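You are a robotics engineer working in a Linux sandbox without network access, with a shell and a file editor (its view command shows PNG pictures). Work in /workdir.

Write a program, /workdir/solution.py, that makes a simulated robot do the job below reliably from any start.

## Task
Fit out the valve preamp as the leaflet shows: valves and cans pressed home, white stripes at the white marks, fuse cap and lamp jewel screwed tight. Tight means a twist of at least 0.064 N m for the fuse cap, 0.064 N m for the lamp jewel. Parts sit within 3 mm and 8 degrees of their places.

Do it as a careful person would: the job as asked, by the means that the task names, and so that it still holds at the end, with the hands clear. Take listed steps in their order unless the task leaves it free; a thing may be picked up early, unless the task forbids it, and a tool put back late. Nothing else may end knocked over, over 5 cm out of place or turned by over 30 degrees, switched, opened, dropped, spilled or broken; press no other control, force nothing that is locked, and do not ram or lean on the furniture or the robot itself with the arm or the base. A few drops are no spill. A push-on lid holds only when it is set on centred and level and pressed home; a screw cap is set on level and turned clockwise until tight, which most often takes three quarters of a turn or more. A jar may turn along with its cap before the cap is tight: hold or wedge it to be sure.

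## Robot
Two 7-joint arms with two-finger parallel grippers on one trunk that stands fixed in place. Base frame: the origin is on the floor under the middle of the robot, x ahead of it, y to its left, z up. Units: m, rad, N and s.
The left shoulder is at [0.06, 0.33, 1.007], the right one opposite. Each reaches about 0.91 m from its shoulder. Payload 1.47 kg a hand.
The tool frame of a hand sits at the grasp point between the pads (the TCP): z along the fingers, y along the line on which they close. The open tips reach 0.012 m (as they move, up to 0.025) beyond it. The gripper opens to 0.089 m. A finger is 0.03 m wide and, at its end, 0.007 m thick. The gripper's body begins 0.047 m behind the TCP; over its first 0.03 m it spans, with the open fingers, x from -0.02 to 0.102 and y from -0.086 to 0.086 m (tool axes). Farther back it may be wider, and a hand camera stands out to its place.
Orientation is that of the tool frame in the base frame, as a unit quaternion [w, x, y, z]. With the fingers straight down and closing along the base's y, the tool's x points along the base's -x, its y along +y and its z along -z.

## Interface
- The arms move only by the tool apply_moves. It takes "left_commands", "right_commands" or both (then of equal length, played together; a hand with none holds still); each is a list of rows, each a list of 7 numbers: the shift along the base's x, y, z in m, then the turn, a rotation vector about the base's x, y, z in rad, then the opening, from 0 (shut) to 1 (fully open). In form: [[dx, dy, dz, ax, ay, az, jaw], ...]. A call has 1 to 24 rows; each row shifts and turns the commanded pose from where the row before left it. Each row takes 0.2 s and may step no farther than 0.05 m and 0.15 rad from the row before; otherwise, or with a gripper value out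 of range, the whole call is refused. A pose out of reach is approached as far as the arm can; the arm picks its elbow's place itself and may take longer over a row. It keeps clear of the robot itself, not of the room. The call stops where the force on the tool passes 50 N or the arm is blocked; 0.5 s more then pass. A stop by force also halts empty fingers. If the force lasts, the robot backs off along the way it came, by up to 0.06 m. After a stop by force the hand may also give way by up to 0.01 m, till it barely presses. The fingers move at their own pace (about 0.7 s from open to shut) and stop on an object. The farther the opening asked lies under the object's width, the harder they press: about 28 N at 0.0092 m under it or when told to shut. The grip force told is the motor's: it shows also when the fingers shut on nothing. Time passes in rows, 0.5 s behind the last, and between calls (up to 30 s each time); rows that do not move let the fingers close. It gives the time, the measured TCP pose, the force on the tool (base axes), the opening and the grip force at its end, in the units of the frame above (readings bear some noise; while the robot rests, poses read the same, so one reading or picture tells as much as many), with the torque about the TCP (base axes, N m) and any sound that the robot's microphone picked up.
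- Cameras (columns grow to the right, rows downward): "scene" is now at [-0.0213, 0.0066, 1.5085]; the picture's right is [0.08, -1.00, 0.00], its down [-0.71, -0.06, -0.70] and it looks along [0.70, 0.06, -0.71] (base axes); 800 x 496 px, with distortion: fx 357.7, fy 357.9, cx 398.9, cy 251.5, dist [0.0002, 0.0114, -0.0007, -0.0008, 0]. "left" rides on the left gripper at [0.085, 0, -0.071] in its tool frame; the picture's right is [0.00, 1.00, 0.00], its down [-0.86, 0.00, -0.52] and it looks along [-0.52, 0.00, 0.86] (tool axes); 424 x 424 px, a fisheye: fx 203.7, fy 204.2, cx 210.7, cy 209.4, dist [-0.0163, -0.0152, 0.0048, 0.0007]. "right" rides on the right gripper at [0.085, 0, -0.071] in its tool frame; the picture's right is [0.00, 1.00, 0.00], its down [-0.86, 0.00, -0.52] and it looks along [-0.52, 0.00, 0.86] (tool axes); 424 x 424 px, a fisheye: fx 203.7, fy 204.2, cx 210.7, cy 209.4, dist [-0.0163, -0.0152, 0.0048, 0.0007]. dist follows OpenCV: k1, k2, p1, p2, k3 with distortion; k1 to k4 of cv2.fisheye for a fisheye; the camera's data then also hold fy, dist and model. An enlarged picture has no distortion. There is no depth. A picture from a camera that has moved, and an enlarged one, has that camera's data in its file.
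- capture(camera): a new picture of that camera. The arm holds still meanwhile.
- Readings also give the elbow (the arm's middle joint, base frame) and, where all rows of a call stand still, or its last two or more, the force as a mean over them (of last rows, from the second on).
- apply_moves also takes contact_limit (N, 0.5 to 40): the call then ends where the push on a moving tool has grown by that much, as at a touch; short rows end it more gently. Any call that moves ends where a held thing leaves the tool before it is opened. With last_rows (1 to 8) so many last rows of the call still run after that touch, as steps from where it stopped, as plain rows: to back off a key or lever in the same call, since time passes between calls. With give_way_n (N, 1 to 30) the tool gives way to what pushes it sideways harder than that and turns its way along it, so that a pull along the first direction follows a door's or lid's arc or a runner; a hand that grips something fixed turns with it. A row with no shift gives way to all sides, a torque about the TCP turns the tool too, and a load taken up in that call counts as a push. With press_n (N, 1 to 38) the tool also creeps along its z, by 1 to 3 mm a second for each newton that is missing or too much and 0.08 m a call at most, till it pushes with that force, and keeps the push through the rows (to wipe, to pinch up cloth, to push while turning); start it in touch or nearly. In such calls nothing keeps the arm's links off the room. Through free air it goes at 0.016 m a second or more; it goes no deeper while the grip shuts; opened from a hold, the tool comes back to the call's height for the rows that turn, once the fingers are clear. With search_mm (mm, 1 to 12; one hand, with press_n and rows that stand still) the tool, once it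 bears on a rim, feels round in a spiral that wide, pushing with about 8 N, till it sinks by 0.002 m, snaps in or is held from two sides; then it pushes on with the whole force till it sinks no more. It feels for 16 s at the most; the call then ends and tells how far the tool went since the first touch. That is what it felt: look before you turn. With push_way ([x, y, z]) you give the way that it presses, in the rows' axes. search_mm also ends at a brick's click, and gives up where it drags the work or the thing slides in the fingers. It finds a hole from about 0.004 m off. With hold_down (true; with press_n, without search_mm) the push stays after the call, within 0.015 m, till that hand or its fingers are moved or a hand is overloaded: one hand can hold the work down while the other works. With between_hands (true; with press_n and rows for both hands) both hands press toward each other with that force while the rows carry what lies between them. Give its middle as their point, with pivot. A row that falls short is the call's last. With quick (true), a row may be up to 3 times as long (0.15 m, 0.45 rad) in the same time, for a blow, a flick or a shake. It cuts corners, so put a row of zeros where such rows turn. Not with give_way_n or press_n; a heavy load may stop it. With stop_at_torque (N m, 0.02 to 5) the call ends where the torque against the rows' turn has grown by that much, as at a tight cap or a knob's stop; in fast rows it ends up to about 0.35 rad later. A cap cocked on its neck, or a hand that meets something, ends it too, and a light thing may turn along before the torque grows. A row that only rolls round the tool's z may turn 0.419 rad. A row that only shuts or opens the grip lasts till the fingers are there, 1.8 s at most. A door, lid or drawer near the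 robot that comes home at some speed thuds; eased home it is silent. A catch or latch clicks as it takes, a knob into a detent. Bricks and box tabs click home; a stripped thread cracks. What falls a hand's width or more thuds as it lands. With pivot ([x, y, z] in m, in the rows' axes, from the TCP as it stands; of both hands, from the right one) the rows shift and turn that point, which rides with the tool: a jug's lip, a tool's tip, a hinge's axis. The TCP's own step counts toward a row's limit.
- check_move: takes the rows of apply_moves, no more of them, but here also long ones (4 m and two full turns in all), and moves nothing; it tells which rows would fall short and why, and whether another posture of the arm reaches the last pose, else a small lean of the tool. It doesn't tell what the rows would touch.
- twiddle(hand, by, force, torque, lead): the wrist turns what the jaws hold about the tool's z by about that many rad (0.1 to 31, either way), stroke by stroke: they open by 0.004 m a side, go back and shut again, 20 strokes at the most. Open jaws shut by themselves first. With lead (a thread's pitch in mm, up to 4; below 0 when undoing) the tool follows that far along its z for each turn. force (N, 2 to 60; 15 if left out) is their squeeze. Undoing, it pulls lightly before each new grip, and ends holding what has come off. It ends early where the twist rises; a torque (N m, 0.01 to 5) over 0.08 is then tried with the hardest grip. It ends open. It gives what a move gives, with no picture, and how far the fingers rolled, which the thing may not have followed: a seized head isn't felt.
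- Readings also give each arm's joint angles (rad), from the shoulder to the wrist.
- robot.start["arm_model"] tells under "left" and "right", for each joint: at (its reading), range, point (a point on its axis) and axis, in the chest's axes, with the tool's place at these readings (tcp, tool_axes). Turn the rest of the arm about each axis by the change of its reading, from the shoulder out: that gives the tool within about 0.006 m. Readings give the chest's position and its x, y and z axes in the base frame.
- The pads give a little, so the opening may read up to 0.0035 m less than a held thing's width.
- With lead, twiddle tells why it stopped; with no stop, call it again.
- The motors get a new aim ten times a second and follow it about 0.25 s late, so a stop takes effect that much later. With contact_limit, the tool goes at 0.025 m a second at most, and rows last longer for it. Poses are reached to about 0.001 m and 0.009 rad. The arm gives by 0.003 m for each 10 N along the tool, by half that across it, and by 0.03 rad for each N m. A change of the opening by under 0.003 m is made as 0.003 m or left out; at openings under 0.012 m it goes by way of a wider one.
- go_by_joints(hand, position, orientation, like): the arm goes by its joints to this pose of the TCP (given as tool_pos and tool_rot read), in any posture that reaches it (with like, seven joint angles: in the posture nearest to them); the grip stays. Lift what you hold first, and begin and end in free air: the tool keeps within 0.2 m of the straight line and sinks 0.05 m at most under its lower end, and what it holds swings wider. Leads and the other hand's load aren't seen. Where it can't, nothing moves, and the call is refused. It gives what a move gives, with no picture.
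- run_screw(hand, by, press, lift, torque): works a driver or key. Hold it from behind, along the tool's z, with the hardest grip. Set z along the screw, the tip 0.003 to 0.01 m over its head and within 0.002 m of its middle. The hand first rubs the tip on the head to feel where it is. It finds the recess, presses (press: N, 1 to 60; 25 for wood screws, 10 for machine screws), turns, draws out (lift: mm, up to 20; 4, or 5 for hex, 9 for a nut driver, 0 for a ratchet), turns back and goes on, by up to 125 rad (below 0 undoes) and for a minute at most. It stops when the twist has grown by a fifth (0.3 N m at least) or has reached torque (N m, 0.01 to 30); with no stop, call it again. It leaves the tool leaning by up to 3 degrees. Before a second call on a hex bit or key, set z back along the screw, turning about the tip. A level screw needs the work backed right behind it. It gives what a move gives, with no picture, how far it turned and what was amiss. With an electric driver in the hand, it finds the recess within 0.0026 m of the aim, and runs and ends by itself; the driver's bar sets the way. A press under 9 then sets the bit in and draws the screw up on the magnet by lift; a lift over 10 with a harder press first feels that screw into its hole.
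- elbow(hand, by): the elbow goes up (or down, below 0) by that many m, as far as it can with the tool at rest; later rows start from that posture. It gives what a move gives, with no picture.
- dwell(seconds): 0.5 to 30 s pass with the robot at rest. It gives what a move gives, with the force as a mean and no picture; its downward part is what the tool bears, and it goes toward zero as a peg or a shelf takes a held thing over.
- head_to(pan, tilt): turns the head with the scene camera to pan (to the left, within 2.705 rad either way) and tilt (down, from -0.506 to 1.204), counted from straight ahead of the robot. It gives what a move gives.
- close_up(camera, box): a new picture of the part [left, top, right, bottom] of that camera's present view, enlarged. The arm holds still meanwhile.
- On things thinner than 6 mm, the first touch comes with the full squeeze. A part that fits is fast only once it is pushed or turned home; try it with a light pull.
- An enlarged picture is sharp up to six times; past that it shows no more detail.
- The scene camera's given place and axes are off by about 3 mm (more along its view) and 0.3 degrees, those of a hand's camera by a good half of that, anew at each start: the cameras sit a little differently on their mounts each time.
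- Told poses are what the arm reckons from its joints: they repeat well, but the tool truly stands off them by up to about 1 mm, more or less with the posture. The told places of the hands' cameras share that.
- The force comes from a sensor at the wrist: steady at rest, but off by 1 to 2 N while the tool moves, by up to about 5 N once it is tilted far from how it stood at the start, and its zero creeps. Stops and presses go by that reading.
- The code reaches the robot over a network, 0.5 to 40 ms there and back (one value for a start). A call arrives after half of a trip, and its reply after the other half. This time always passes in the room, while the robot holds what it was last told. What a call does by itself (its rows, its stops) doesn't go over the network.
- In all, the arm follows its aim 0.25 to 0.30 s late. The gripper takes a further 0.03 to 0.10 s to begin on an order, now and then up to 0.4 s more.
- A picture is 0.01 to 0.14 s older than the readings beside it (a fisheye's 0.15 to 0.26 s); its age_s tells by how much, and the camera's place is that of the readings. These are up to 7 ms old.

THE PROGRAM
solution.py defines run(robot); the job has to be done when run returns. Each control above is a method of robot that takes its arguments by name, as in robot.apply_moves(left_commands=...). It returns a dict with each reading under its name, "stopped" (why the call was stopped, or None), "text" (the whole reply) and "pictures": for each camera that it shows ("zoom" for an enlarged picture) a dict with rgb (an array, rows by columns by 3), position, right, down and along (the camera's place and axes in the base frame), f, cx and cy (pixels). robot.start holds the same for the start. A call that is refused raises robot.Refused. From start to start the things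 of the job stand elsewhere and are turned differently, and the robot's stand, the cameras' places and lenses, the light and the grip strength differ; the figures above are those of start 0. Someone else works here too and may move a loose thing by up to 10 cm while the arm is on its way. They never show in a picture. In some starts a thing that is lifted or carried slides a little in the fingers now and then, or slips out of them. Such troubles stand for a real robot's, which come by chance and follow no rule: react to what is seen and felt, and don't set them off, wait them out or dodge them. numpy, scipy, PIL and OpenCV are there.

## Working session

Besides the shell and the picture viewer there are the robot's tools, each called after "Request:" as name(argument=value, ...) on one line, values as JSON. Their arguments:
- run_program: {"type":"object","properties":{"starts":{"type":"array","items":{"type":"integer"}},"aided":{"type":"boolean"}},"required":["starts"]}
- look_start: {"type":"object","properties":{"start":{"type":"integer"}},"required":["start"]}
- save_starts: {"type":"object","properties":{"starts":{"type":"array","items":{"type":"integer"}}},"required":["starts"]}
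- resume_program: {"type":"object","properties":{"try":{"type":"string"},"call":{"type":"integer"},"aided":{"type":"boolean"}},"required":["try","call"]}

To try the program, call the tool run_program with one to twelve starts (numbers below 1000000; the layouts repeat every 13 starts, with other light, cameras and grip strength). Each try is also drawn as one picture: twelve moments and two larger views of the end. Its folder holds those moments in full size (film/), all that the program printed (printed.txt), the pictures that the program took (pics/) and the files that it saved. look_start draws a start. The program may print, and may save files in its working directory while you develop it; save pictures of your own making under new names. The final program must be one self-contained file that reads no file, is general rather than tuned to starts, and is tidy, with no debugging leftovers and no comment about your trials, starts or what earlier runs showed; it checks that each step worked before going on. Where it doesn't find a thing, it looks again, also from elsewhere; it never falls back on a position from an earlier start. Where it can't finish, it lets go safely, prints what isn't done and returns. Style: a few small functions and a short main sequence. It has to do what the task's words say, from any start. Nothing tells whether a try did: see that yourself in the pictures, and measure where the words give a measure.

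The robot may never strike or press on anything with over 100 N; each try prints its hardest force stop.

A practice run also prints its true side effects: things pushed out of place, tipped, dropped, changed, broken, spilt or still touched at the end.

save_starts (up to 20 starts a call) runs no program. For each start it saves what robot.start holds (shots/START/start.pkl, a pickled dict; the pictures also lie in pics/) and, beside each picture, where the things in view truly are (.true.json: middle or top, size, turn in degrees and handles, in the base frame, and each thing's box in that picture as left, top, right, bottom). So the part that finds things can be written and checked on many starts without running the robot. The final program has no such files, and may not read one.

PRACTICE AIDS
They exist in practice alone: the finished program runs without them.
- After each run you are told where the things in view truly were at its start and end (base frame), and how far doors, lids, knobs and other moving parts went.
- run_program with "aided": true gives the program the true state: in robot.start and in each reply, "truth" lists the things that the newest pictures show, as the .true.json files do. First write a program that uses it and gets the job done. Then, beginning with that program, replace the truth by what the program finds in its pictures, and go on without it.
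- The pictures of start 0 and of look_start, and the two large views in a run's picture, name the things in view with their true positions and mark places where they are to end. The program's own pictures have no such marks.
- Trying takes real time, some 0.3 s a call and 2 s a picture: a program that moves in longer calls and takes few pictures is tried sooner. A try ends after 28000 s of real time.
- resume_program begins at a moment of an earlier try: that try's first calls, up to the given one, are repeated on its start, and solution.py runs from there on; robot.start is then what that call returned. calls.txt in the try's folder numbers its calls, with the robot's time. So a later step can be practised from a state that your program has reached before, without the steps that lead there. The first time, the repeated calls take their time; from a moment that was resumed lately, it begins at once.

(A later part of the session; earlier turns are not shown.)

Request:
run_program(starts=[44,65,66,67,68,72,73], aided=true)

```text
start 44: the program ran to its end; ended at 1046 s after 696 calls; force stops 0; side effects: none; picture: runs/037_start44/film.png
truly, at the start (base frame, m): valve preamp middle [0.78, -0.035, 0.797], turned -90.0 degrees; output valve middle [0.674, 0.341, 0.799], turned -14.0 degrees; rectifier valve middle [0.699, 0.274, 0.789], turned -119.0 degrees; small valve middle [0.638, 0.251, 0.782], turned -69.0 degrees; small valve middle [0.612, 0.318, 0.782], turned -69.0 degrees; small valve middle [0.556, 0.296, 0.782], turned -69.0 degrees; shield can middle [0.613, -0.169, 0.772], turned -98.0 degrees; shield can middle [0.649, -0.225, 0.772], turned -105.0 degrees; shield can middle [0.583, -0.045, 0.772], turned -125.0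 degrees; fuse cap middle [0.542, -0.146, 0.753], turned -112.0 degrees; lamp jewel middle [0.599, -0.234, 0.752], turned -121.0 degrees; door lever middle [0.339, 0.522, 1.021], turned to -0.0 degrees (shut 0.0, open 40.0); valve holder middle [0.629, 0.286, 0.75], turned -69.0 degrees; tall block middle [0.57, -0.282, 0.78], turned -94.0 degrees; tall block middle [0.643, -0.282, 0.78], turned -87.0 degrees; short block middle [0.563, -0.356, 0.755], turned -86.0 degrees
truly, at the end (base frame, m): valve preamp middle [0.779, -0.035, 0.797], turned -90.0 degrees; output valve middle [0.819, 0.066, 0.85], turned -90.0 degrees; rectifier valve middle [0.82, -0.012, 0.84], turned -87.0 degrees; small valve middle [0.745, -0.029, 0.827], turned -74.0 degrees; small valve middle [0.745, 0.085, 0.827], turned -88.0 degrees; small valve middle [0.745, 0.028, 0.827], turned -89.0 degrees; shield can middle [0.745, 0.085, 0.828], turned -59.0 degrees; shield can middle [0.745, 0.028, 0.828], turned 13.0 degrees; shield can middle [0.745, -0.029, 0.828], turned -129.0 degrees; fuse cap middle [0.746, -0.15, 0.82], turned -128.0 degrees; lamp jewel middle [0.746, -0.09, 0.812], turned -72.0 degrees; door lever middle [0.339, 0.522, 1.021], turned to -0.0 degrees (shut 0.0, open 40.0); door middle [0.05, 0.522, 0.999], turned to 0.0 degrees (shut 0.0, open 100.0); tall block middle [0.57, -0.282, 0.78], turned -94.0 degrees; short block middle [0.563, -0.356, 0.755], turned -86.0 degrees; short block middle [0.563, -0.428, 0.755], turned -91.0 degrees
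truly, parts that move: door lever turns from 0 (shut) to 40 (open) degrees: -0 at the start, -0 to -0 on the way, -0 at the end; door turns from 0 (shut) to 100 (open) degrees: 0 at the start, 0 to 0 on the way, 0 at the end
Done.

start 65: the program ran to its end; ended at 1024 s after 689 calls; force stops 0; side effects: none; picture: runs/037_start65/film.png
truly, at the start (base frame, m): valve preamp middle [0.772, 0.011, 0.797], turned -93.0 degrees; output valve middle [0.744, 0.297, 0.799], turned -62.0 degrees; rectifier valve middle [0.712, 0.233, 0.789], turned -167.0 degrees; small valve middle [0.653, 0.263, 0.782], turned -117.0 degrees; small valve middle [0.685, 0.327, 0.782], turned -117.0 degrees; small valve middle [0.632, 0.354, 0.782], turned -117.0 degrees; shield can middle [0.641, -0.139, 0.772], turned -56.0 degrees; shield can middle [0.754, -0.201, 0.772], turned -79.0 degrees; shield can middle [0.636, 0.002, 0.772], turned -104.0 degrees; fuse cap middle [0.644, -0.083, 0.753], turned -116.0 degrees; lamp jewel middle [0.591, -0.06, 0.752], turned -52.0 degrees; valve holder middle [0.673, 0.293, 0.75], turned -117.0 degrees; tall block middle [0.57, -0.282, 0.78], turned -94.0 degrees
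truly, at the end (base frame, m): valve preamp middle [0.772, 0.011, 0.797], turned -93.0 degrees; output valve middle [0.818, 0.109, 0.85], turned -93.0 degrees; rectifier valve middle [0.814, 0.031, 0.84], turned -94.0 degrees; small valve middle [0.738, 0.019, 0.827], turned -135.0 degrees; small valve middle [0.745, 0.133, 0.827], turned -138.0 degrees; small valve middle [0.741, 0.076, 0.827], turned -145.0 degrees; shield can middle [0.744, 0.133, 0.828], turned -26.0 degrees; shield can middle [0.741, 0.076, 0.828], turned 6.0 degrees; shield can middle [0.738, 0.019, 0.828], turned -125.0 degrees; fuse cap middle [0.731, -0.102, 0.82], turned -110.0 degrees; lamp jewel middle [0.735, -0.042, 0.812], turned -75.0 degrees; door lever middle [0.339, 0.522, 1.021], turned to -0.0 degrees (shut 0.0, open 40.0); door middle [0.05, 0.522, 0.999], turned to 0.0 degrees (shut 0.0, open 100.0); tall block middle [0.57, -0.282, 0.78], turned -94.0 degrees; short block middle [0.563, -0.356, 0.755], turned -86.0 degrees; short block middle [0.563, -0.428, 0.755], turned -91.0 degrees
truly, parts that move: door turns from 0 (shut) to 100 (open) degrees: 0 at the start, 0 to 0 on the way, 0 at the end; door lever turns from 0 (shut) to 40 (open) degrees: -0 at the start, -0 to -0 on the way, -0 at the end
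Done.

start 66: the program ran to its end; ended at 1009 s after 689 calls; force stops 0; side effects: none; picture: runs/037_start66/film.png
truly, at the start (base frame, m): valve preamp middle [0.811, 0.031, 0.797], turned -91.0 degrees; output valve middle [0.728, 0.343, 0.799], turned -52.0 degrees; rectifier valve middle [0.707, 0.274, 0.789], turned -157.0 degrees; small valve middle [0.644, 0.293, 0.782], turned -107.0 degrees; small valve middle [0.664, 0.362, 0.782], turned -107.0 degrees; small valve middle [0.607, 0.379, 0.782], turned -107.0 degrees; shield can middle [0.693, -0.159, 0.772], turned -103.0 degrees; shield can middle [0.623, -0.22, 0.772], turned -111.0 degrees; shield can middle [0.648, -0.093, 0.772], turned -101.0 degrees; fuse cap middle [0.693, -0.229, 0.753], turned -115.0 degrees; lamp jewel middle [0.551, -0.168, 0.752], turned -108.0 degrees; door lever middle [0.339, 0.522, 1.021], turned to -0.0 degrees (shut 0.0, open 40.0); tall block middle [0.57, -0.282, 0.78], turned -94.0 degrees; door middle [0.05, 0.522, 0.999], turned to 0.0 degrees (shut 0.0, open 100.0); tall block middle [0.643, -0.282, 0.78], turned -87.0 degrees; valve holder middle [0.658, 0.326, 0.75], turned -107.0 degrees
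truly, at the end (base frame, m): valve preamp middle [0.81, 0.031, 0.797], turned -91.0 degrees; output valve middle [0.852, 0.13, 0.85], turned -91.0 degrees; rectifier valve middle [0.852, 0.052, 0.84], turned -90.0 degrees; small valve middle [0.777, 0.037, 0.827], turned -125.0 degrees; small valve middle [0.778, 0.151, 0.827], turned -130.0 degrees; small valve middle [0.777, 0.094, 0.827], turned -141.0 degrees; shield can middle [0.778, 0.151, 0.828], turned -85.0 degrees; shield can middle [0.777, 0.094, 0.828], turned -7.0 degrees; shield can middle [0.777, 0.037, 0.828], turned -101.0 degrees; fuse cap middle [0.775, -0.084, 0.82], turned -65.0 degrees; lamp jewel middle [0.776, -0.024, 0.812], turned -133.0 degrees; door lever middle [0.339, 0.522, 1.021], turned to -0.0 degrees (shut 0.0, open 40.0); door middle [0.05, 0.522, 0.999], turned to 0.0 degrees (shut 0.0, open 100.0); tall block middle [0.57, -0.282, 0.78], turned -94.0 degrees; short block middle [0.563, -0.356, 0.755], turned -86.0 degrees; short block middle [0.563, -0.428, 0.755], turned -91.0 degrees
truly, parts that move: door lever turns from 0 (shut) to 40 (open) degrees: -0 at the start, -0 to -0 on the way, -0 at the end; door turns from 0 (shut) to 100 (open) degrees: 0 at the start, 0 to 0 on the way, 0 at the end
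Done.

start 67: the program ran to its end; ended at 971 s after 643 calls; force stops 0; side effects: none; picture: runs/037_start67/film.png
truly, at the start (base frame, m): valve preamp middle [0.809, 0.005, 0.797], turned -100.0 degrees; output valve middle [0.72, 0.312, 0.799], turned -55.0 degrees; rectifier valve middle [0.695, 0.244, 0.789], turned -160.0 degrees; small valve middle [0.633, 0.267, 0.782], turned -110.0 degrees; small valve middle [0.658, 0.335, 0.782], turned -110.0 degrees; small valve middle [0.602, 0.356, 0.782], turned -110.0 degrees; shield can middle [0.754, -0.195, 0.772], turned -66.0 degrees; shield can middle [0.651, -0.143, 0.772], turned -80.0 degrees; shield can middle [0.589, -0.073, 0.772], turned -85.0 degrees; fuse cap middle [0.656, 0.021, 0.753], turned -80.0 degrees; lamp jewel middle [0.582, -0.222, 0.752], turned -108.0 degrees; door lever middle [0.339, 0.522, 1.021], turned to -0.0 degrees (shut 0.0, open 40.0); tall block middle [0.57, -0.282, 0.78], turned -94.0 degrees; tall block middle [0.643, -0.282, 0.78], turned -87.0 degrees; short block middle [0.563, -0.356, 0.755], turned -86.0 degrees; valve holder middle [0.649, 0.3, 0.75], turned -110.0 degrees
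truly, at the end (base frame, m): valve preamp middle [0.808, 0.005, 0.797], turned -100.0 degrees; output valve middle [0.865, 0.096, 0.85], turned -100.0 degrees; rectifier valve middle [0.853, 0.019, 0.84], turned -100.0 degrees; small valve middle [0.776, 0.016, 0.827], turned -128.0 degrees; small valve middle [0.796, 0.129, 0.827], turned -142.0 degrees; small valve middle [0.786, 0.073, 0.827], turned -143.0 degrees; shield can middle [0.796, 0.129, 0.828], turned -10.0 degrees; shield can middle [0.786, 0.073, 0.828], turned -59.0 degrees; shield can middle [0.776, 0.016, 0.828], turned -95.0 degrees; fuse cap middle [0.755, -0.103, 0.82], turned -112.0 degrees; lamp jewel middle [0.765, -0.044, 0.812], turned -97.0 degrees; door lever middle [0.339, 0.522, 1.021], turned to -0.0 degrees (shut 0.0, open 40.0); door middle [0.05, 0.522, 0.999], turned to 0.0 degrees (shut 0.0, open 100.0); tall block middle [0.57, -0.282, 0.78], turned -94.0 degrees; short block middle [0.563, -0.356, 0.755], turned -86.0 degrees; short block middle [0.563, -0.428, 0.755], turned -91.0 degrees
truly, parts that move: door lever turns from 0 (shut) to 40 (open) degrees: -0 at the start, -0 to -0 on the way, -0 at the end; door turns from 0 (shut) to 100 (open) degrees: 0 at the start, 0 to 0 on the way, 0 at the end
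Done.

start 68: the program ran to its end; ended at 1079 s after 735 calls; force stops 0; side effects: none; picture: runs/037_start68/film.png
truly, at the start (base frame, m): valve preamp middle [0.782, -0.044, 0.797], turned -91.0 degrees; output valve middle [0.717, 0.312, 0.799], turned 0.0 degrees; rectifier valve middle [0.758, 0.254, 0.789], turned -105.0 degrees; small valve middle [0.705, 0.215, 0.782], turned -55.0 degrees; small valve middle [0.663, 0.274, 0.782], turned -55.0 degrees; small valve middle [0.614, 0.239, 0.782], turned -55.0 degrees; shield can middle [0.661, -0.159, 0.772], turned -92.0 degrees; shield can middle [0.631, -0.226, 0.772], turned -109.0 degrees; shield can middle [0.626, 0.007, 0.772], turned -89.0 degrees; fuse cap middle [0.661, -0.078, 0.753], turned -56.0 degrees; lamp jewel middle [0.583, -0.162, 0.752], turned -85.0 degrees; door lever middle [0.339, 0.522, 1.021], turned to -0.0 degrees (shut 0.0, open 40.0); tall block middle [0.57, -0.282, 0.78], turned -94.0 degrees; tall block middle [0.643, -0.282, 0.78], turned -87.0 degrees; short block middle [0.563, -0.356, 0.755], turned -86.0 degrees; valve holder middle [0.687, 0.247, 0.75], turned -55.0 degrees
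truly, at the end (base frame, m): valve preamp middle [0.781, -0.044, 0.797], turned -92.0 degrees; output valve middle [0.824, 0.055, 0.85], turned -92.0 degrees; rectifier valve middle [0.823, -0.023, 0.84], turned -89.0 degrees; small valve middle [0.748, -0.037, 0.827], turned -62.0 degrees; small valve middle [0.751, 0.077, 0.827], turned -69.0 degrees; small valve middle [0.749, 0.02, 0.827], turned -64.0 degrees; shield can middle [0.751, 0.077, 0.828], turned -39.0 degrees; shield can middle [0.749, 0.02, 0.828], turned 12.0 degrees; shield can middle [0.747, -0.037, 0.828], turned -97.0 degrees; fuse cap middle [0.744, -0.158, 0.82], turned -39.0 degrees; lamp jewel middle [0.746, -0.098, 0.812], turned -90.0 degrees; door lever middle [0.339, 0.522, 1.021], turned to -0.0 degrees (shut 0.0, open 40.0); door middle [0.05, 0.522, 0.999], turned to 0.0 degrees (shut 0.0, open 100.0); tall block middle [0.57, -0.282, 0.78], turned -94.0 degrees; short block middle [0.563, -0.356, 0.755], turned -86.0 degrees; short block middle [0.563, -0.428, 0.755], turned -91.0 degrees
truly, parts that move: door lever turns from 0 (shut) to 40 (open) degrees: -0 at the start, -0 to -0 on the way, -0 at the end; door turns from 0 (shut) to 100 (open) degrees: 0 at the start, 0 to 0 on the way, 0 at the end
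red can: it was hemmed in and has been set aside
Done.

start 72: the program ran to its end; ended at 1044 s after 732 calls; force stops 0; side effects: none; picture: runs/037_start72/film.png
truly, at the start (base frame, m): valve preamp middle [0.779, 0.023, 0.797], turned -88.0 degrees; output valve middle [0.708, 0.346, 0.799], turned -28.0 degrees; rectifier valve middle [0.717, 0.275, 0.789], turned -133.0 degrees; small valve middle [0.652, 0.266, 0.782], turned -83.0 degrees; small valve middle [0.642, 0.337, 0.782], turned -83.0 degrees; small valve middle [0.583, 0.329, 0.782], turned -83.0 degrees; shield can middle [0.561, -0.065, 0.772], turned -111.0 degrees; shield can middle [0.527, -0.15, 0.772], turned -90.0 degrees; shield can middle [0.588, -0.007, 0.772], turned -51.0 degrees; fuse cap middle [0.711, -0.172, 0.753], turned -58.0 degrees; lamp jewel middle [0.578, -0.202, 0.752], turned -100.0 degrees; door lever middle [0.339, 0.522, 1.021], turned to -0.0 degrees (shut 0.0, open 40.0); tall block middle [0.57, -0.282, 0.78], turned -94.0 degrees; valve holder middle [0.651, 0.302, 0.75], turned -83.0 degrees; tall block middle [0.643, -0.282, 0.78], turned -87.0 degrees; short block middle [0.563, -0.356, 0.755], turned -86.0 degrees
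truly, at the end (base frame, m): valve preamp middle [0.779, 0.023, 0.797], turned -89.0 degrees; output valve middle [0.817, 0.124, 0.85], turned -89.0 degrees; rectifier valve middle [0.819, 0.046, 0.84], turned -89.0 degrees; small valve middle [0.745, 0.028, 0.827], turned -116.0 degrees; small valve middle [0.742, 0.142, 0.827], turned -100.0 degrees; small valve middle [0.743, 0.085, 0.827], turned -101.0 degrees; shield can middle [0.742, 0.142, 0.828], turned -100.0 degrees; shield can middle [0.743, 0.085, 0.828], turned -45.0 degrees; shield can middle [0.745, 0.028, 0.828], turned -65.0 degrees; fuse cap middle [0.748, -0.093, 0.82], turned -78.0 degrees; lamp jewel middle [0.746, -0.033, 0.812], turned -95.0 degrees; door lever middle [0.339, 0.522, 1.021], turned to -0.0 degrees (shut 0.0, open 40.0); door middle [0.05, 0.522, 0.999], turned to 0.0 degrees (shut 0.0, open 100.0); tall block middle [0.57, -0.282, 0.78], turned -94.0 degrees; short block middle [0.563, -0.356, 0.755], turned -86.0 degrees; short block middle [0.563, -0.428, 0.755], turned -91.0 degrees
truly, parts that move: door lever turns from 0 (shut) to 40 (open) degrees: -0 at the start, -0 to -0 on the way, -0 at the end; door turns from 0 (shut) to 100 (open) degrees: 0 at the start, 0 to 0 on the way, 0 at the end
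fuse cap: it has slid in the fingers
fuse cap: it has been put back
Done.

start 73: the program ran to its end; ended at 1027 s after 701 calls; force stops 0; side effects: none; picture: runs/037_start73/film.png
truly, at the start (base frame, m): valve preamp middle [0.798, -0.028, 0.797], turned -92.0 degrees; output valve middle [0.663, 0.352, 0.799], turned -3.0 degrees; rectifier valve middle [0.702, 0.291, 0.789], turned -108.0 degrees; small valve middle [0.646, 0.256, 0.782], turned -58.0 degrees; small valve middle [0.608, 0.316, 0.782], turned -58.0 degrees; small valve middle [0.557, 0.284, 0.782], turned -58.0 degrees; shield can middle [0.627, -0.139, 0.772], turned -84.0 degrees; shield can middle [0.641, -0.226, 0.772], turned -107.0 degrees; shield can middle [0.673, -0.042, 0.772], turned -96.0 degrees; fuse cap middle [0.565, -0.172, 0.753], turned -90.0 degrees; lamp jewel middle [0.553, -0.074, 0.752], turned -123.0 degrees; door lever middle [0.339, 0.522, 1.021], turned to -0.0 degrees (shut 0.0, open 40.0); tall block middle [0.57, -0.282, 0.78], turned -94.0 degrees; tall block middle [0.643, -0.282, 0.78], turned -87.0 degrees; short block middle [0.563, -0.356, 0.755], turned -86.0 degrees; valve holder middle [0.63, 0.288, 0.75], turned -58.0 degrees
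truly, at the end (base frame, m): valve preamp middle [0.798, -0.028, 0.797], turned -92.0 degrees; output valve middle [0.842, 0.071, 0.85], turned -93.0 degrees; rectifier valve middle [0.84, -0.007, 0.84], turned -92.0 degrees; small valve middle [0.764, -0.021, 0.827], turned -72.0 degrees; small valve middle [0.768, 0.093, 0.827], turned -79.0 degrees; small valve middle [0.766, 0.036, 0.827], turned -79.0 degrees; shield can middle [0.768, 0.093, 0.828], turned -46.0 degrees; shield can middle [0.766, 0.036, 0.828], turned 19.0 degrees; shield can middle [0.764, -0.021, 0.828], turned -116.0 degrees; fuse cap middle [0.76, -0.142, 0.82], turned -121.0 degrees; lamp jewel middle [0.762, -0.082, 0.812], turned -140.0 degrees; door lever middle [0.339, 0.522, 1.021], turned to -0.0 degrees (shut 0.0, open 40.0); door middle [0.05, 0.522, 0.999], turned to 0.0 degrees (shut 0.0, open 100.0); tall block middle [0.57, -0.282, 0.78], turned -94.0 degrees; short block middle [0.563, -0.356, 0.755], turned -86.0 degrees; short block middle [0.563, -0.428, 0.755], turned -91.0 degrees
truly, parts that move: door lever turns from 0 (shut) to 40 (open) degrees: -0 at the start, -0 to -0 on the way, -0 at the end; door turns from 0 (shut) to 100 (open) degrees: 0 at the start, 0 to 0 on the way, 0 at the end
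Done.
```

```bash
cd /workdir && ls && ls runs 2>/dev/null | tail -20; cat dev/mk.sh; cat dev/an.py
```

```text
dev
pics
runs
shots
solution.py
src
start0
tmp
034_start60
034_start62
034_start63
034_start64
035_start44
035_start62
035_start65
035_start66
035_start67
035_start68
035_start72
035_start73
036_start62
037_start44
037_start65
037_start66
037_start67
037_start68
037_start72
037_start73
#!/bin/bash
cd /workdir; cat src/a_base.py src/b_see.py src/b_find.py src/c_plan.py src/d_job.py > tmp/final.py; cat tmp/final.py dev/debug.py $@ > solution.py; python3 -c "import solution"; date
import sys,glob,re
for d in sorted(glob.glob(f'/workdir/runs/{sys.argv[1]}*')):
    print('#####',d.split('/')[-1]); part=''; low=[]
    for l in open(d+'/log.txt'):
        l=re.sub(r' +',' ',l.rstrip()).replace('; the commanded pose is now the measured one','').replace('the torque grew by the amount asked','TORQUE').replace('array','')
        if ' == ' in l: part=l.split('== ')[1]; continue
        show=any(k in l for k in('!!','REFUSED','Error','Traceback','File "')) or ('SOUND' in l and 'heard: snap' not in l) or ('STOP' in l and 'TORQUE' not in l)
        if '!! Done' in l: show=False
        if ' side ' in l: show=True
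        m=re.search(r'score ([\d.-]+)',l)
        if m and float(m[1])<.4: low.append(f"{part.split(' call')[0]}:{l.split()[1]}:{m[1]}")
        m=re.search(r'held \[ ?([\d.-]+) ([\d.-]+)',l)
        if m and (abs(float(m[1]))>1.2 or abs(float(m[2]))>1.2) or 'held None' in l: show=True
        m=re.search(r"held .*'TRUE', \(\[ ?([\d.-]+) ?, ([\d.-]+) ?, ([\d.-]+) ?\]\), 'tilt', (\d+), 'yaw-amp', (-?\d+)",l)
        if m and (max(abs(float(m[k])) for k in(1,2,3))>1.6 or int(m[4])>1 or (part[:4] in('rect','outp') and abs(int(m[5]))>2)): show=True
        m=re.search(r'fit fit .*tilt (\d+)',l)
        if m and int(m[1])>2: show=True
        m=re.search(r'seat score [\d.]+ \[ ?([\d.-]+) ([\d.-]+)',l)
        if m and max(abs(float(m[1])),abs(float(m[2])))>4: show=True
        if show: print(f'[{part}]',l[:190])
    if low: print('low:',*low)
```

```bash
cd /workdir && wc tmp/final.py solution.py && sed -n 1,420p tmp/final.py
```

```text
  1127   6887  53204 tmp/final.py
  1239   7723  60669 solution.py
  2366  14610 113873 total
"""Fits out the valve preamp: valves, shield cans, fuse, lamp jewel and fuse cap.

For each part, in the leaflet's order: survey the table, plan a grip that clears its neighbours, measure the part and
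its seat with the hand's camera, and press or screw it home by feel. Units are m, rad and N unless noted.
"""
from dataclasses import dataclass
from functools import partial

import cv2
import numpy as np
from scipy import ndimage
from scipy.optimize import least_squares, minimize
from scipy.spatial.transform import Rotation

UP = np.array([0.0, 0.0, 1.0])
TABLE, HOLDER_TOP, DECK = 0.740, 0.760, 0.796
WALL_Y = 0.50
FULL_OPENING = 0.0889
PLAY = 0.012  # by how much the open pads are wider than the part
PAD_MIDDLE, PAD_CORNER = (0.0, 0.0, 0.003), (-0.013, 0.0, 0.023)  # in the tool's axes
FIRM = (np.zeros(3), Rotation.identity())  # no slide in the fingers


class Trouble(Exception):
    """A step did not work."""


# ---------------------------------------------------------------- the kit

@dataclass(frozen=True)
class Kind:
    """A kind of round part. Circles are (radius, height) in mm; heights count from the foot of the part."""
    profile: tuple      # its shape, from the foot up
    rings: tuple        # the circles that show on its top
    marks: tuple        # the circles of its seat, over the deck
    pad: tuple          # the point of the tool that takes the part's axis ...
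    hold: float         # ... this far over the foot,
    width: float        # where it is this wide
    rim: float          # the height of the foot where it meets its seat
    home: float         # and where it is home
    sure: float = 0.23  # the match with a picture from which it counts as seen


OCTAL_SOCKET = ((17.9, 14), (16.2, 15), (4, 15))
SMALL_SOCKET = ((12.4, 8), (10.7, 9), (1.5, 9))
FUSE_HOLDER = ((11, 10.5), (6.6, 20), (4.5, 20))
LAMP_HOLDER = ((10.1, 3, 6), (6.2, 7))
SMALL_ARCS = ((10.6, 9), (9.3, 18.5), (10.6, 43))  # circles on a small valve, of which only the near side shows
RECTIFIER = Kind(((16.5, 14), (16, 33), (15, 74.5), (11.3, 82.5), (4, 86.5)), ((11.3, 82.5), (14.9, 75.5)),
                 OCTAL_SOCKET, PAD_MIDDLE, hold=0.058, width=0.030, rim=0.811, home=0.797)
OUTPUT = Kind(((16.5, 14), (16.5, 33), (22.1, 61.5), (20.2, 73), (14.6, 95), (11.3, 102.5), (4, 106.5)),
              ((11.3, 102.5), (14.4, 95.5)),
              OCTAL_SOCKET, PAD_MIDDLE, hold=0.067, width=0.0442, rim=0.811, home=0.797)
SMALL = Kind(((10.4, 7.5), (10.7, 46.5), (1.6, 58)), ((1.6, 58),),
             SMALL_SOCKET, PAD_MIDDLE, hold=0.039, width=0.0214, rim=0.805, home=0.798)
CAN = Kind(((15, 0), (15, 62.5), (13.6, 64)), ((13.5, 64), (6.9, 64)),
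           (), PAD_MIDDLE, hold=0.047, width=0.030, rim=0.856, home=0.796, sure=0.3)
FUSE = Kind(((3.1, 15), (3.1, 31.5), (2.6, 32)), ((2.7, 32),),
            FUSE_HOLDER, PAD_CORNER, hold=0.020, width=0.0062, rim=0.816, home=0.796, sure=0.45)
JEWEL = Kind(((10, 0), (10.5, 17.5), (4, 25)), ((10.6, 17.5), (9.1, 18)),
             LAMP_HOLDER, PAD_CORNER, hold=0.0065, width=0.021, rim=0.817, home=0.799, sure=0.42)
CAP = Kind(((10.9, 0), (10.9, 25), (10, 27)), ((10, 27),),
           FUSE_HOLDER, PAD_CORNER, hold=0.0065, width=0.0218, rim=0.828, home=0.806, sure=0.3)


@dataclass(eq=False)
class Part:
    """One part of the kit, and what is known of it."""
    name: str
    kind: Kind
    seat: tuple         # its place on the preamp
    slot: tuple = None  # its hole in the holder, with the height of its foot there
    paint: str = None   # the colour by which a loose part is found
    foot: np.ndarray = None
    fitted: bool = False
    tilt: float = 0.0   # of the tool as it took the part
    slid: tuple = FIRM  # how it has shifted and turned in the fingers since, as the tool would hold it at azimuth 0

    width = property(lambda self: self.kind.width)
    height = property(lambda self: self.kind.profile[-1][1] / 1000)
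    pad = property(lambda self: self.kind.pad + tool_frame(0, self.tilt).inv().apply(self.slid[0]))
    keyed = property(lambda self: self.kind in (RECTIFIER, OUTPUT))
    threaded = property(lambda self: self.kind in (JEWEL, CAP))


def kit():
    """The parts in the leaflet's order."""
    v1, v2, v3, lamp, fuse = ((x, -0.034) for x in (-0.120, -0.063, -0.006, 0.055, 0.115))
    return [
        Part('rectifier', RECTIFIER, (-0.022, 0.041), (0.036, 0.062, 0.746)),
        Part('output valve', OUTPUT, (-0.100, 0.041), (-0.036, 0.062, 0.746)),
        Part('valve V3', SMALL, v3, (0.036, -0.004, 0.753)),
        Part('valve V2', SMALL, v2, (-0.036, -0.064, 0.753)),
        Part('valve V1', SMALL, v1, (-0.036, -0.004, 0.753)),
        Part('red can', CAN, v1, paint='red'),
        Part('yellow can', CAN, v2, paint='yellow'),
        Part('blue can', CAN, v3, paint='blue'),
        Part('fuse', FUSE, fuse, (0.036, -0.064, 0.745)),
        Part('lamp jewel', JEWEL, lamp, paint='red'),
        Part('fuse cap', CAP, fuse, paint='black'),
    ]


# ---------------------------------------------------------------- geometry

def heading(angle):
    return np.array([np.cos(angle), np.sin(angle), 0.0])


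def unit(vector):
    return vector / np.linalg.norm(vector)


def wrap(angle):
    return (angle + np.pi) % (2 * np.pi) - np.pi


def placed(pose, points):
    """Points given in the frame of a thing standing at pose (x, y, yaw), in the base frame."""
    return points @ np.array([heading(pose[2]), heading(pose[2] + np.pi / 2), UP]) + [pose[0], pose[1], 0.0]


def tool_frame(azimuth, tilt):
    """Fingers down, leaning by tilt toward azimuth, with the camera on top."""
    return Rotation.from_euler('ZYX', [azimuth, -tilt, np.pi])


def upright(part, azimuth):
    """The turn of the tool at which the held part stands upright."""
    return Rotation.from_rotvec(azimuth * UP) * part.slid[1].inv() * tool_frame(0, part.tilt)


def tcp_at(part, foot, rot):
    """Where the TCP is when the tool, turned by rot, holds the part with its foot at foot."""
    return foot + part.kind.hold * UP - rot.apply(part.pad)


# ---------------------------------------------------------------- the arms

class Hand:
    """One arm with its gripper and camera."""

    def __init__(self, robot, side):
        self.robot, self.side, self.reply = robot, side, robot.start
        self.sign = 1 if side == 'left' else -1
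        self.model = {k: np.array(v) for k, v in robot.start['arm_model'][side].items()}
        self.chest = np.array(robot.start['chest position'])
        self.shoulder = self.chest + self.model['point'][0]
        self.jaw, self.free = 1.0, np.zeros(3)
        self.parked = self.steady = False
        self.first_rot, self.mount = self.rot, camera_mount(self)

    pos = property(lambda self: np.array(self.reply[self.side + '_tool_pos']))
    rot = property(lambda self: Rotation.from_quat(np.roll(self.reply[self.side + '_tool_rot'], -1)))
    force = property(lambda self: np.array(self.reply[self.side + '_ft_force']))
    twist = property(lambda self: self.reply[self.side + '_moment'][2])
    azimuth = property(lambda self: self.rot.as_euler('ZYX')[0])
    width = property(lambda self: self.reply[self.side + '_width'])
    joints = property(lambda self: np.array(self.reply[self.side + '_joint angles']))

    def rows(self, by=(0, 0, 0), turn=(0, 0, 0), step=0.025, swing=0.14):
        """Equal rows for a shift and a turn, none longer than step and swing."""
        count = int(max(np.linalg.norm(by) / step, np.linalg.norm(turn) / swing)) + 1
        return [[*(np.r_[by, turn] / count).tolist(), self.jaw]] * count

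    def jaw_row(self, opening):
        self.jaw = float(np.clip(opening / FULL_OPENING, 0, 1))
        return self.rows()

    def play(self, rows, **options):
        """Plays rows; tells why they were stopped, if they were."""
        self.parked = self.steady = False
        for i in range(0, len(rows), 24):
            self.reply = self.robot.apply_moves(**{self.side + '_commands': rows[i:i + 24]}, **options)
            if self.reply['stopped']:
                return self.reply['stopped']
        return None

    def shift(self, by, turn=(0, 0, 0), **options):
        return self.play(self.rows(by, turn), **options)

    def go(self, rows, **options):
        """Plays rows that nothing should stop."""
        if self.play(rows, **options):
            raise Trouble(self.reply['stopped'])

    def grip(self, opening):
        self.play(self.jaw_row(opening))

    def rest(self):
        """Lets the arm settle, so that pictures and readings agree."""
        if not self.steady:
            self.reply, self.steady = self.robot.dwell(seconds=0.5), True

    def links(self, joints):
        """The TCP, the tool's axes and the joints' places at these joint angles."""
        m = self.model
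        turn, origin, places = np.eye(3), self.chest, []
        turns = Rotation.from_rotvec(m['axis'] * (joints - m['at'])[:, None]).as_matrix()
        for point, own in zip(m['point'], turns):
            places.append(turn @ point + origin)
            origin, turn = origin + turn @ (point - own @ point), turn @ own
        return turn @ m['tcp'] + origin, turn @ m['tool_axes'].T, np.array(places)

    def posture(self, pos, rot, near=None):
        """Joint angles for a pose: those nearest to near, or else with a straight wrist and the elbow up."""
        def error(joints):
            tcp, axes, places = self.links(joints)
            liking = joints * [0, 0, 0.05, 0, 0.3, 0, 0.02] if near is None else 0.2 * (joints - near)
            outward = np.maximum(0, self.sign * places[3:5, 1] - 0.35) * (20 if self.side == 'left' else 1)
            return np.r_[100 * (tcp - pos), 20 * (axes - rot.as_matrix()).ravel(), liking, outward]

        low, high = self.model['range'].T
        first = [-self.sign * self.bearing(pos), 0.5, 0, 1.7, 0, 0.5, 0] if near is None else near
        return least_squares(error, np.clip(first, low + 0.11, high - 0.11), bounds=(low + 0.1, high - 0.1)).x

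    def bearing(self, pos):
        """The azimuth of pos as seen from the shoulder."""
        return np.arctan2(pos[1] - self.shoulder[1], pos[0] - self.shoulder[0])

    def spare_reach(self, pos, rot):
        """How much farther the arm could stretch than to this pose."""
        along = rot.apply(UP)
        arm = pos - 0.247 * along - self.shoulder
        return 0.649 - np.hypot(np.linalg.norm(np.cross(arm, along)) - 0.076, arm @ along)

    def elbow(self, pos, rot):
        """About where the elbow goes while the wrist is straight."""
        line = unit(pos - self.shoulder)
        return self.shoulder + 0.22 * line + 0.26 * unit(np.cross(line, np.cross(line, rot.apply(UP))))

    def stage(self, pos, rot, like):
        """Halves the way to a pose and posture till the joints keep the tool near the straight line; or None."""
        joints = self.joints
        for _ in range(7):
            between = (joints + like) / 2
            tcp, axes = self.links(between)[:2]
            stray = tcp - (self.links(joints)[0] + self.links(like)[0]) / 2
            leeway = 0.006 + max(0, min(self.pos[2], pos[2]) - 0.97) / 2
            if stray[2] > -leeway and np.linalg.norm(stray) < 4 * leeway:
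                return pos, rot, like
            natural = Rotation.from_matrix(axes)  # leaning toward this turn spares the wrist a flip
            pos, rot = (self.pos + pos) / 2, Rotation.concatenate([self.rot, rot, natural, natural]).mean()
            like = self.posture(pos, rot, between)
        return None

    def travel(self, pos, rot):
        """Goes straight to a pose, by the joints so that the elbow stays off the wall."""
        goal = self.posture(pos, rot)
        for _ in range(14):
            stage = self.stage(pos, rot, goal)
            if stage is None:
                break
            self.swing(*stage)
            if stage[2] is goal:
                return
        self.glide(pos, rot)

    def swing(self, pos, rot, like):
        """Goes to a pose in the posture nearest to like, or by rows if that is refused."""
        self.parked = self.steady = False
        try:
            self.reply = self.robot.go_by_joints(hand=self.side, position=pos.tolist(), like=like.tolist(),
                                                 orientation=np.roll(rot.as_quat(), 1).tolist())
        except self.robot.Refused:
            self.glide(pos, rot)
        if self.reply['stopped']:
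            raise Trouble(self.reply['stopped'])

    def glide(self, pos, rot):
        self.go(self.rows(pos - self.pos, (rot * self.rot.inv()).as_rotvec()))

    def roll_over(self):
        """Rolls the hand half a turn toward the middle of its range, which brings its camera to the front."""
        self.play(self.rows(turn=-np.sign(self.joints[6]) * self.sign * np.pi * UP, swing=0.4))

    def park(self):
        """Goes where the arm hides nothing on the table and is in nobody's way."""
        if not self.parked:
            if self.pos[2] < 0.88:
                self.shift((0.89 - self.pos[2]) * UP)
            if self.pos[2] < 0.98 and self.pos[1] < 0.2:  # near the wall, rows would let the elbow drift against it
                self.shift([-0.04, 0, 0.99 - self.pos[2]])
            self.travel(np.array([0.36, 0.30 * self.sign, 1.13]), tool_frame(0, 0))
            self.parked = True


# ---------------------------------------------------------------- pictures

def project(picture, points):
    """Where points of the room lie in a picture, as columns and rows."""
    rays = np.asarray(points) - picture['position']
    x, y, z = (rays @ np.asarray(picture[axis]) for axis in ('right', 'down', 'along'))
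    if picture.get('model') == 'fisheye':
        side = np.hypot(x, y) + 1e-9
        angle = np.arctan2(side, z)
        z = side / (angle * np.polyval([*picture['dist'][::-1], 1], angle ** 2))
    return np.stack([picture['cx'] + picture['f'] * x / z,
                     picture['cy'] + picture.get('fy', picture['f']) * y / z], axis=-1) - 0.5


def sample(picture, image, points):
    """The values of an image that lies over the picture, at a table of points of the room."""
    return cv2.remap(image, project(picture, points).astype(np.float32), None, cv2.INTER_LINEAR)


def edges(picture):
    """Each pixel's edge, as a vector no longer than 1 at twice the angle of its slope."""
    if 'edges' not in picture:
        rgb = picture['rgb'].astype(np.float32)
        light = cv2.GaussianBlur(np.sqrt(100 * rgb / rgb.mean() + 8), (0, 0), 1.0)
        twice = ((cv2.Sobel(light, -1, 1, 0) + 1j * cv2.Sobel(light, -1, 0, 1)) ** 2).sum(-1)
        size = np.sqrt(abs(twice)) + 1e-6
        twice /= size * (size + 4)
        picture['edges'] = np.dstack([twice.real, twice.imag]).astype(np.float32)
    return picture['edges']


def strokes(corners, count=1):
    """A path through corners as short strokes, each given by its two ends."""
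    points = np.linspace(corners[:-1], corners[1:], count + 1)
    return np.stack([points[:-1], points[1:]], axis=2).reshape(-1, 2, 3)


def circle(radius, centre, count=48):
    """Points round a level circle, the first and the last the same."""
    angles = np.linspace(0, 2 * np.pi, count + 1)
    return np.column_stack([np.cos(angles), np.sin(angles), 0 * angles]) * radius + centre


def match(picture, drawing, shifts):
    """How well the picture's edges run along the strokes of a drawing, for each of its shifts."""
    way = np.diff(project(picture, drawing), axis=1)[:, 0] @ [1, 1j]
    twice = -(way / (abs(way) + 1e-9)) ** 2
    seen = sample(picture, edges(picture), drawing.mean(1) + shifts[:, None])
    return (seen[..., 0] * twice.real + seen[..., 1] * twice.imag).mean(1)


def square(reach, step):
    """A level grid of shifts."""
    line = np.arange(-reach, reach + step / 2, step)
    return np.array([(x, y, 0) for x in line for y in line])


def locate(picture, draw, guess, reach, thirds=(0.0,), doubt=(0, 0, 0)):
    """Fits draw(pose) to the picture, with x and y within reach of the guess and the third value off by thirds.

    Gives the pose and how well it matches, less the doubt in each value times its squared step from the guess.
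    """
    def score(by, shifts=np.zeros((1, 3))):
        return match(picture, draw(guess + by), shifts) - (by + shifts) ** 2 @ doubt

    pixel = np.linalg.norm(draw(guess).mean((0, 1)) - picture['position']) / picture['f']
    shifts = square(reach, max(1.5 * pixel, reach / 50))
    scores = np.array([score(third * UP, shifts) for third in thirds])
    third, shift = np.unravel_index(scores.argmax(), scores.shape)
    rough = thirds[third] * UP + shifts[shift]
    steps = np.diag([pixel, pixel, np.ptp(thirds) / len(thirds)])[:min(3, len(thirds) + 1)]
    found = minimize(lambda by: -score(rough + by @ steps)[0], np.zeros(len(steps)), method='Nelder-Mead',
                     options={'initial_simplex': np.eye(len(steps) + 1, len(steps)), 'xatol': 0.03, 'fatol': 1})
    return guess + rough + found.x @ steps, -found.fun


def outline(picture, points, count=64):
    """The strokes along which the picture shows the rim of a convex thing with these points."""
    pixels = project(picture, points)
    hull = cv2.convexHull(pixels.astype(np.float32), returnPoints=False)[:, 0]
    hull = np.r_[hull, hull[0]]
    along = np.r_[0, np.cumsum(np.linalg.norm(np.diff(pixels[hull], axis=0), axis=1))]
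    even = np.linspace(0, along[-1], count + 1)
    return strokes(np.column_stack([np.interp(even, along, values) for values in points[hull].T]))


def reframed(picture, axes, origin=0.0):
    """The picture with its camera given in another frame, whose axes are the rows of axes."""
    return dict(picture, position=axes @ (picture['position'] - origin),
                **{axis: axes @ picture[axis] for axis in ('right', 'down', 'along')})


def close_up(robot, camera, *box):
    return robot.close_up(camera=camera, box=[int(round(edge)) for edge in box])['pictures']['zoom']


def photo(hand, point, size):
    """An enlarged picture from the hand's camera, about size wide at point."""
    hand.rest()
    first, position = hand.robot.start['pictures'][hand.side], hand.pos + hand.rot.apply(hand.mount)
    camera = dict(reframed(first, (hand.rot * hand.first_rot.inv()).as_matrix()), position=position)
    half = min(first['f'] * np.arctan2(size / 2, np.linalg.norm(point - position)), 150)
    column, row = np.clip(project(camera, point), half, len(first['rgb']) - half)
    picture = close_up(hand.robot, hand.side, column - half, row - half, column + half, row + half)
    return dict(picture, position=position)


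# ---------------------------------------------------------------- finding things

CELL = 0.002
GRID = np.array([[(x, y, 0.0) for y in np.arange(-0.50, 0.56, CELL)] for x in np.arange(0.36, 1.12, CELL)])
WORK_AREA = (abs(GRID[..., 0] - 0.71) < 0.24) & (abs(GRID[..., 1] - 0.06) < 0.42)
# Boxes, by two opposite corners, in the frame of the preamp or the holder.
PREAMP = ((-0.150, -0.074, TABLE), (0.150, 0.0855, DECK))
KNOBS = ((0.040, -0.090, TABLE), (0.135, -0.074, 0.789))
TRANSFORMER = ((0.048, 0.003, DECK), (0.137, 0.077, 0.862))
LEAFLET = ((-0.250, 0.130, TABLE), (0.250, 0.250, 1.02))
HOLDER = ((-0.060, -0.088, TABLE), (0.060, 0.088, HOLDER_TOP))
PAINTS = {'green': (158, 22, 0.18), 'wood': (29, 11, 0.33), 'red': (0, 14, 0.55), 'yellow': (48, 12, 0.58),
          'blue': (218, 17, 0.55), 'any': (0, 181, 0.24)}  # hue, its spread, least saturation


def corners(box):
    """The corners of a box: round its bottom, and then round its top."""
    (left, front, bottom), (right, back, top) = box
    round_it = (left, front), (right, front), (right, back), (left, back)
    return np.array([(x, y, z) for z in (bottom, top) for x, y in round_it])


def lathe(circles, foot):
    """Points on a round thing with this profile."""
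    return np.vstack([circle(radius / 1000, foot + z / 1000 * UP) for radius, z in circles])
```

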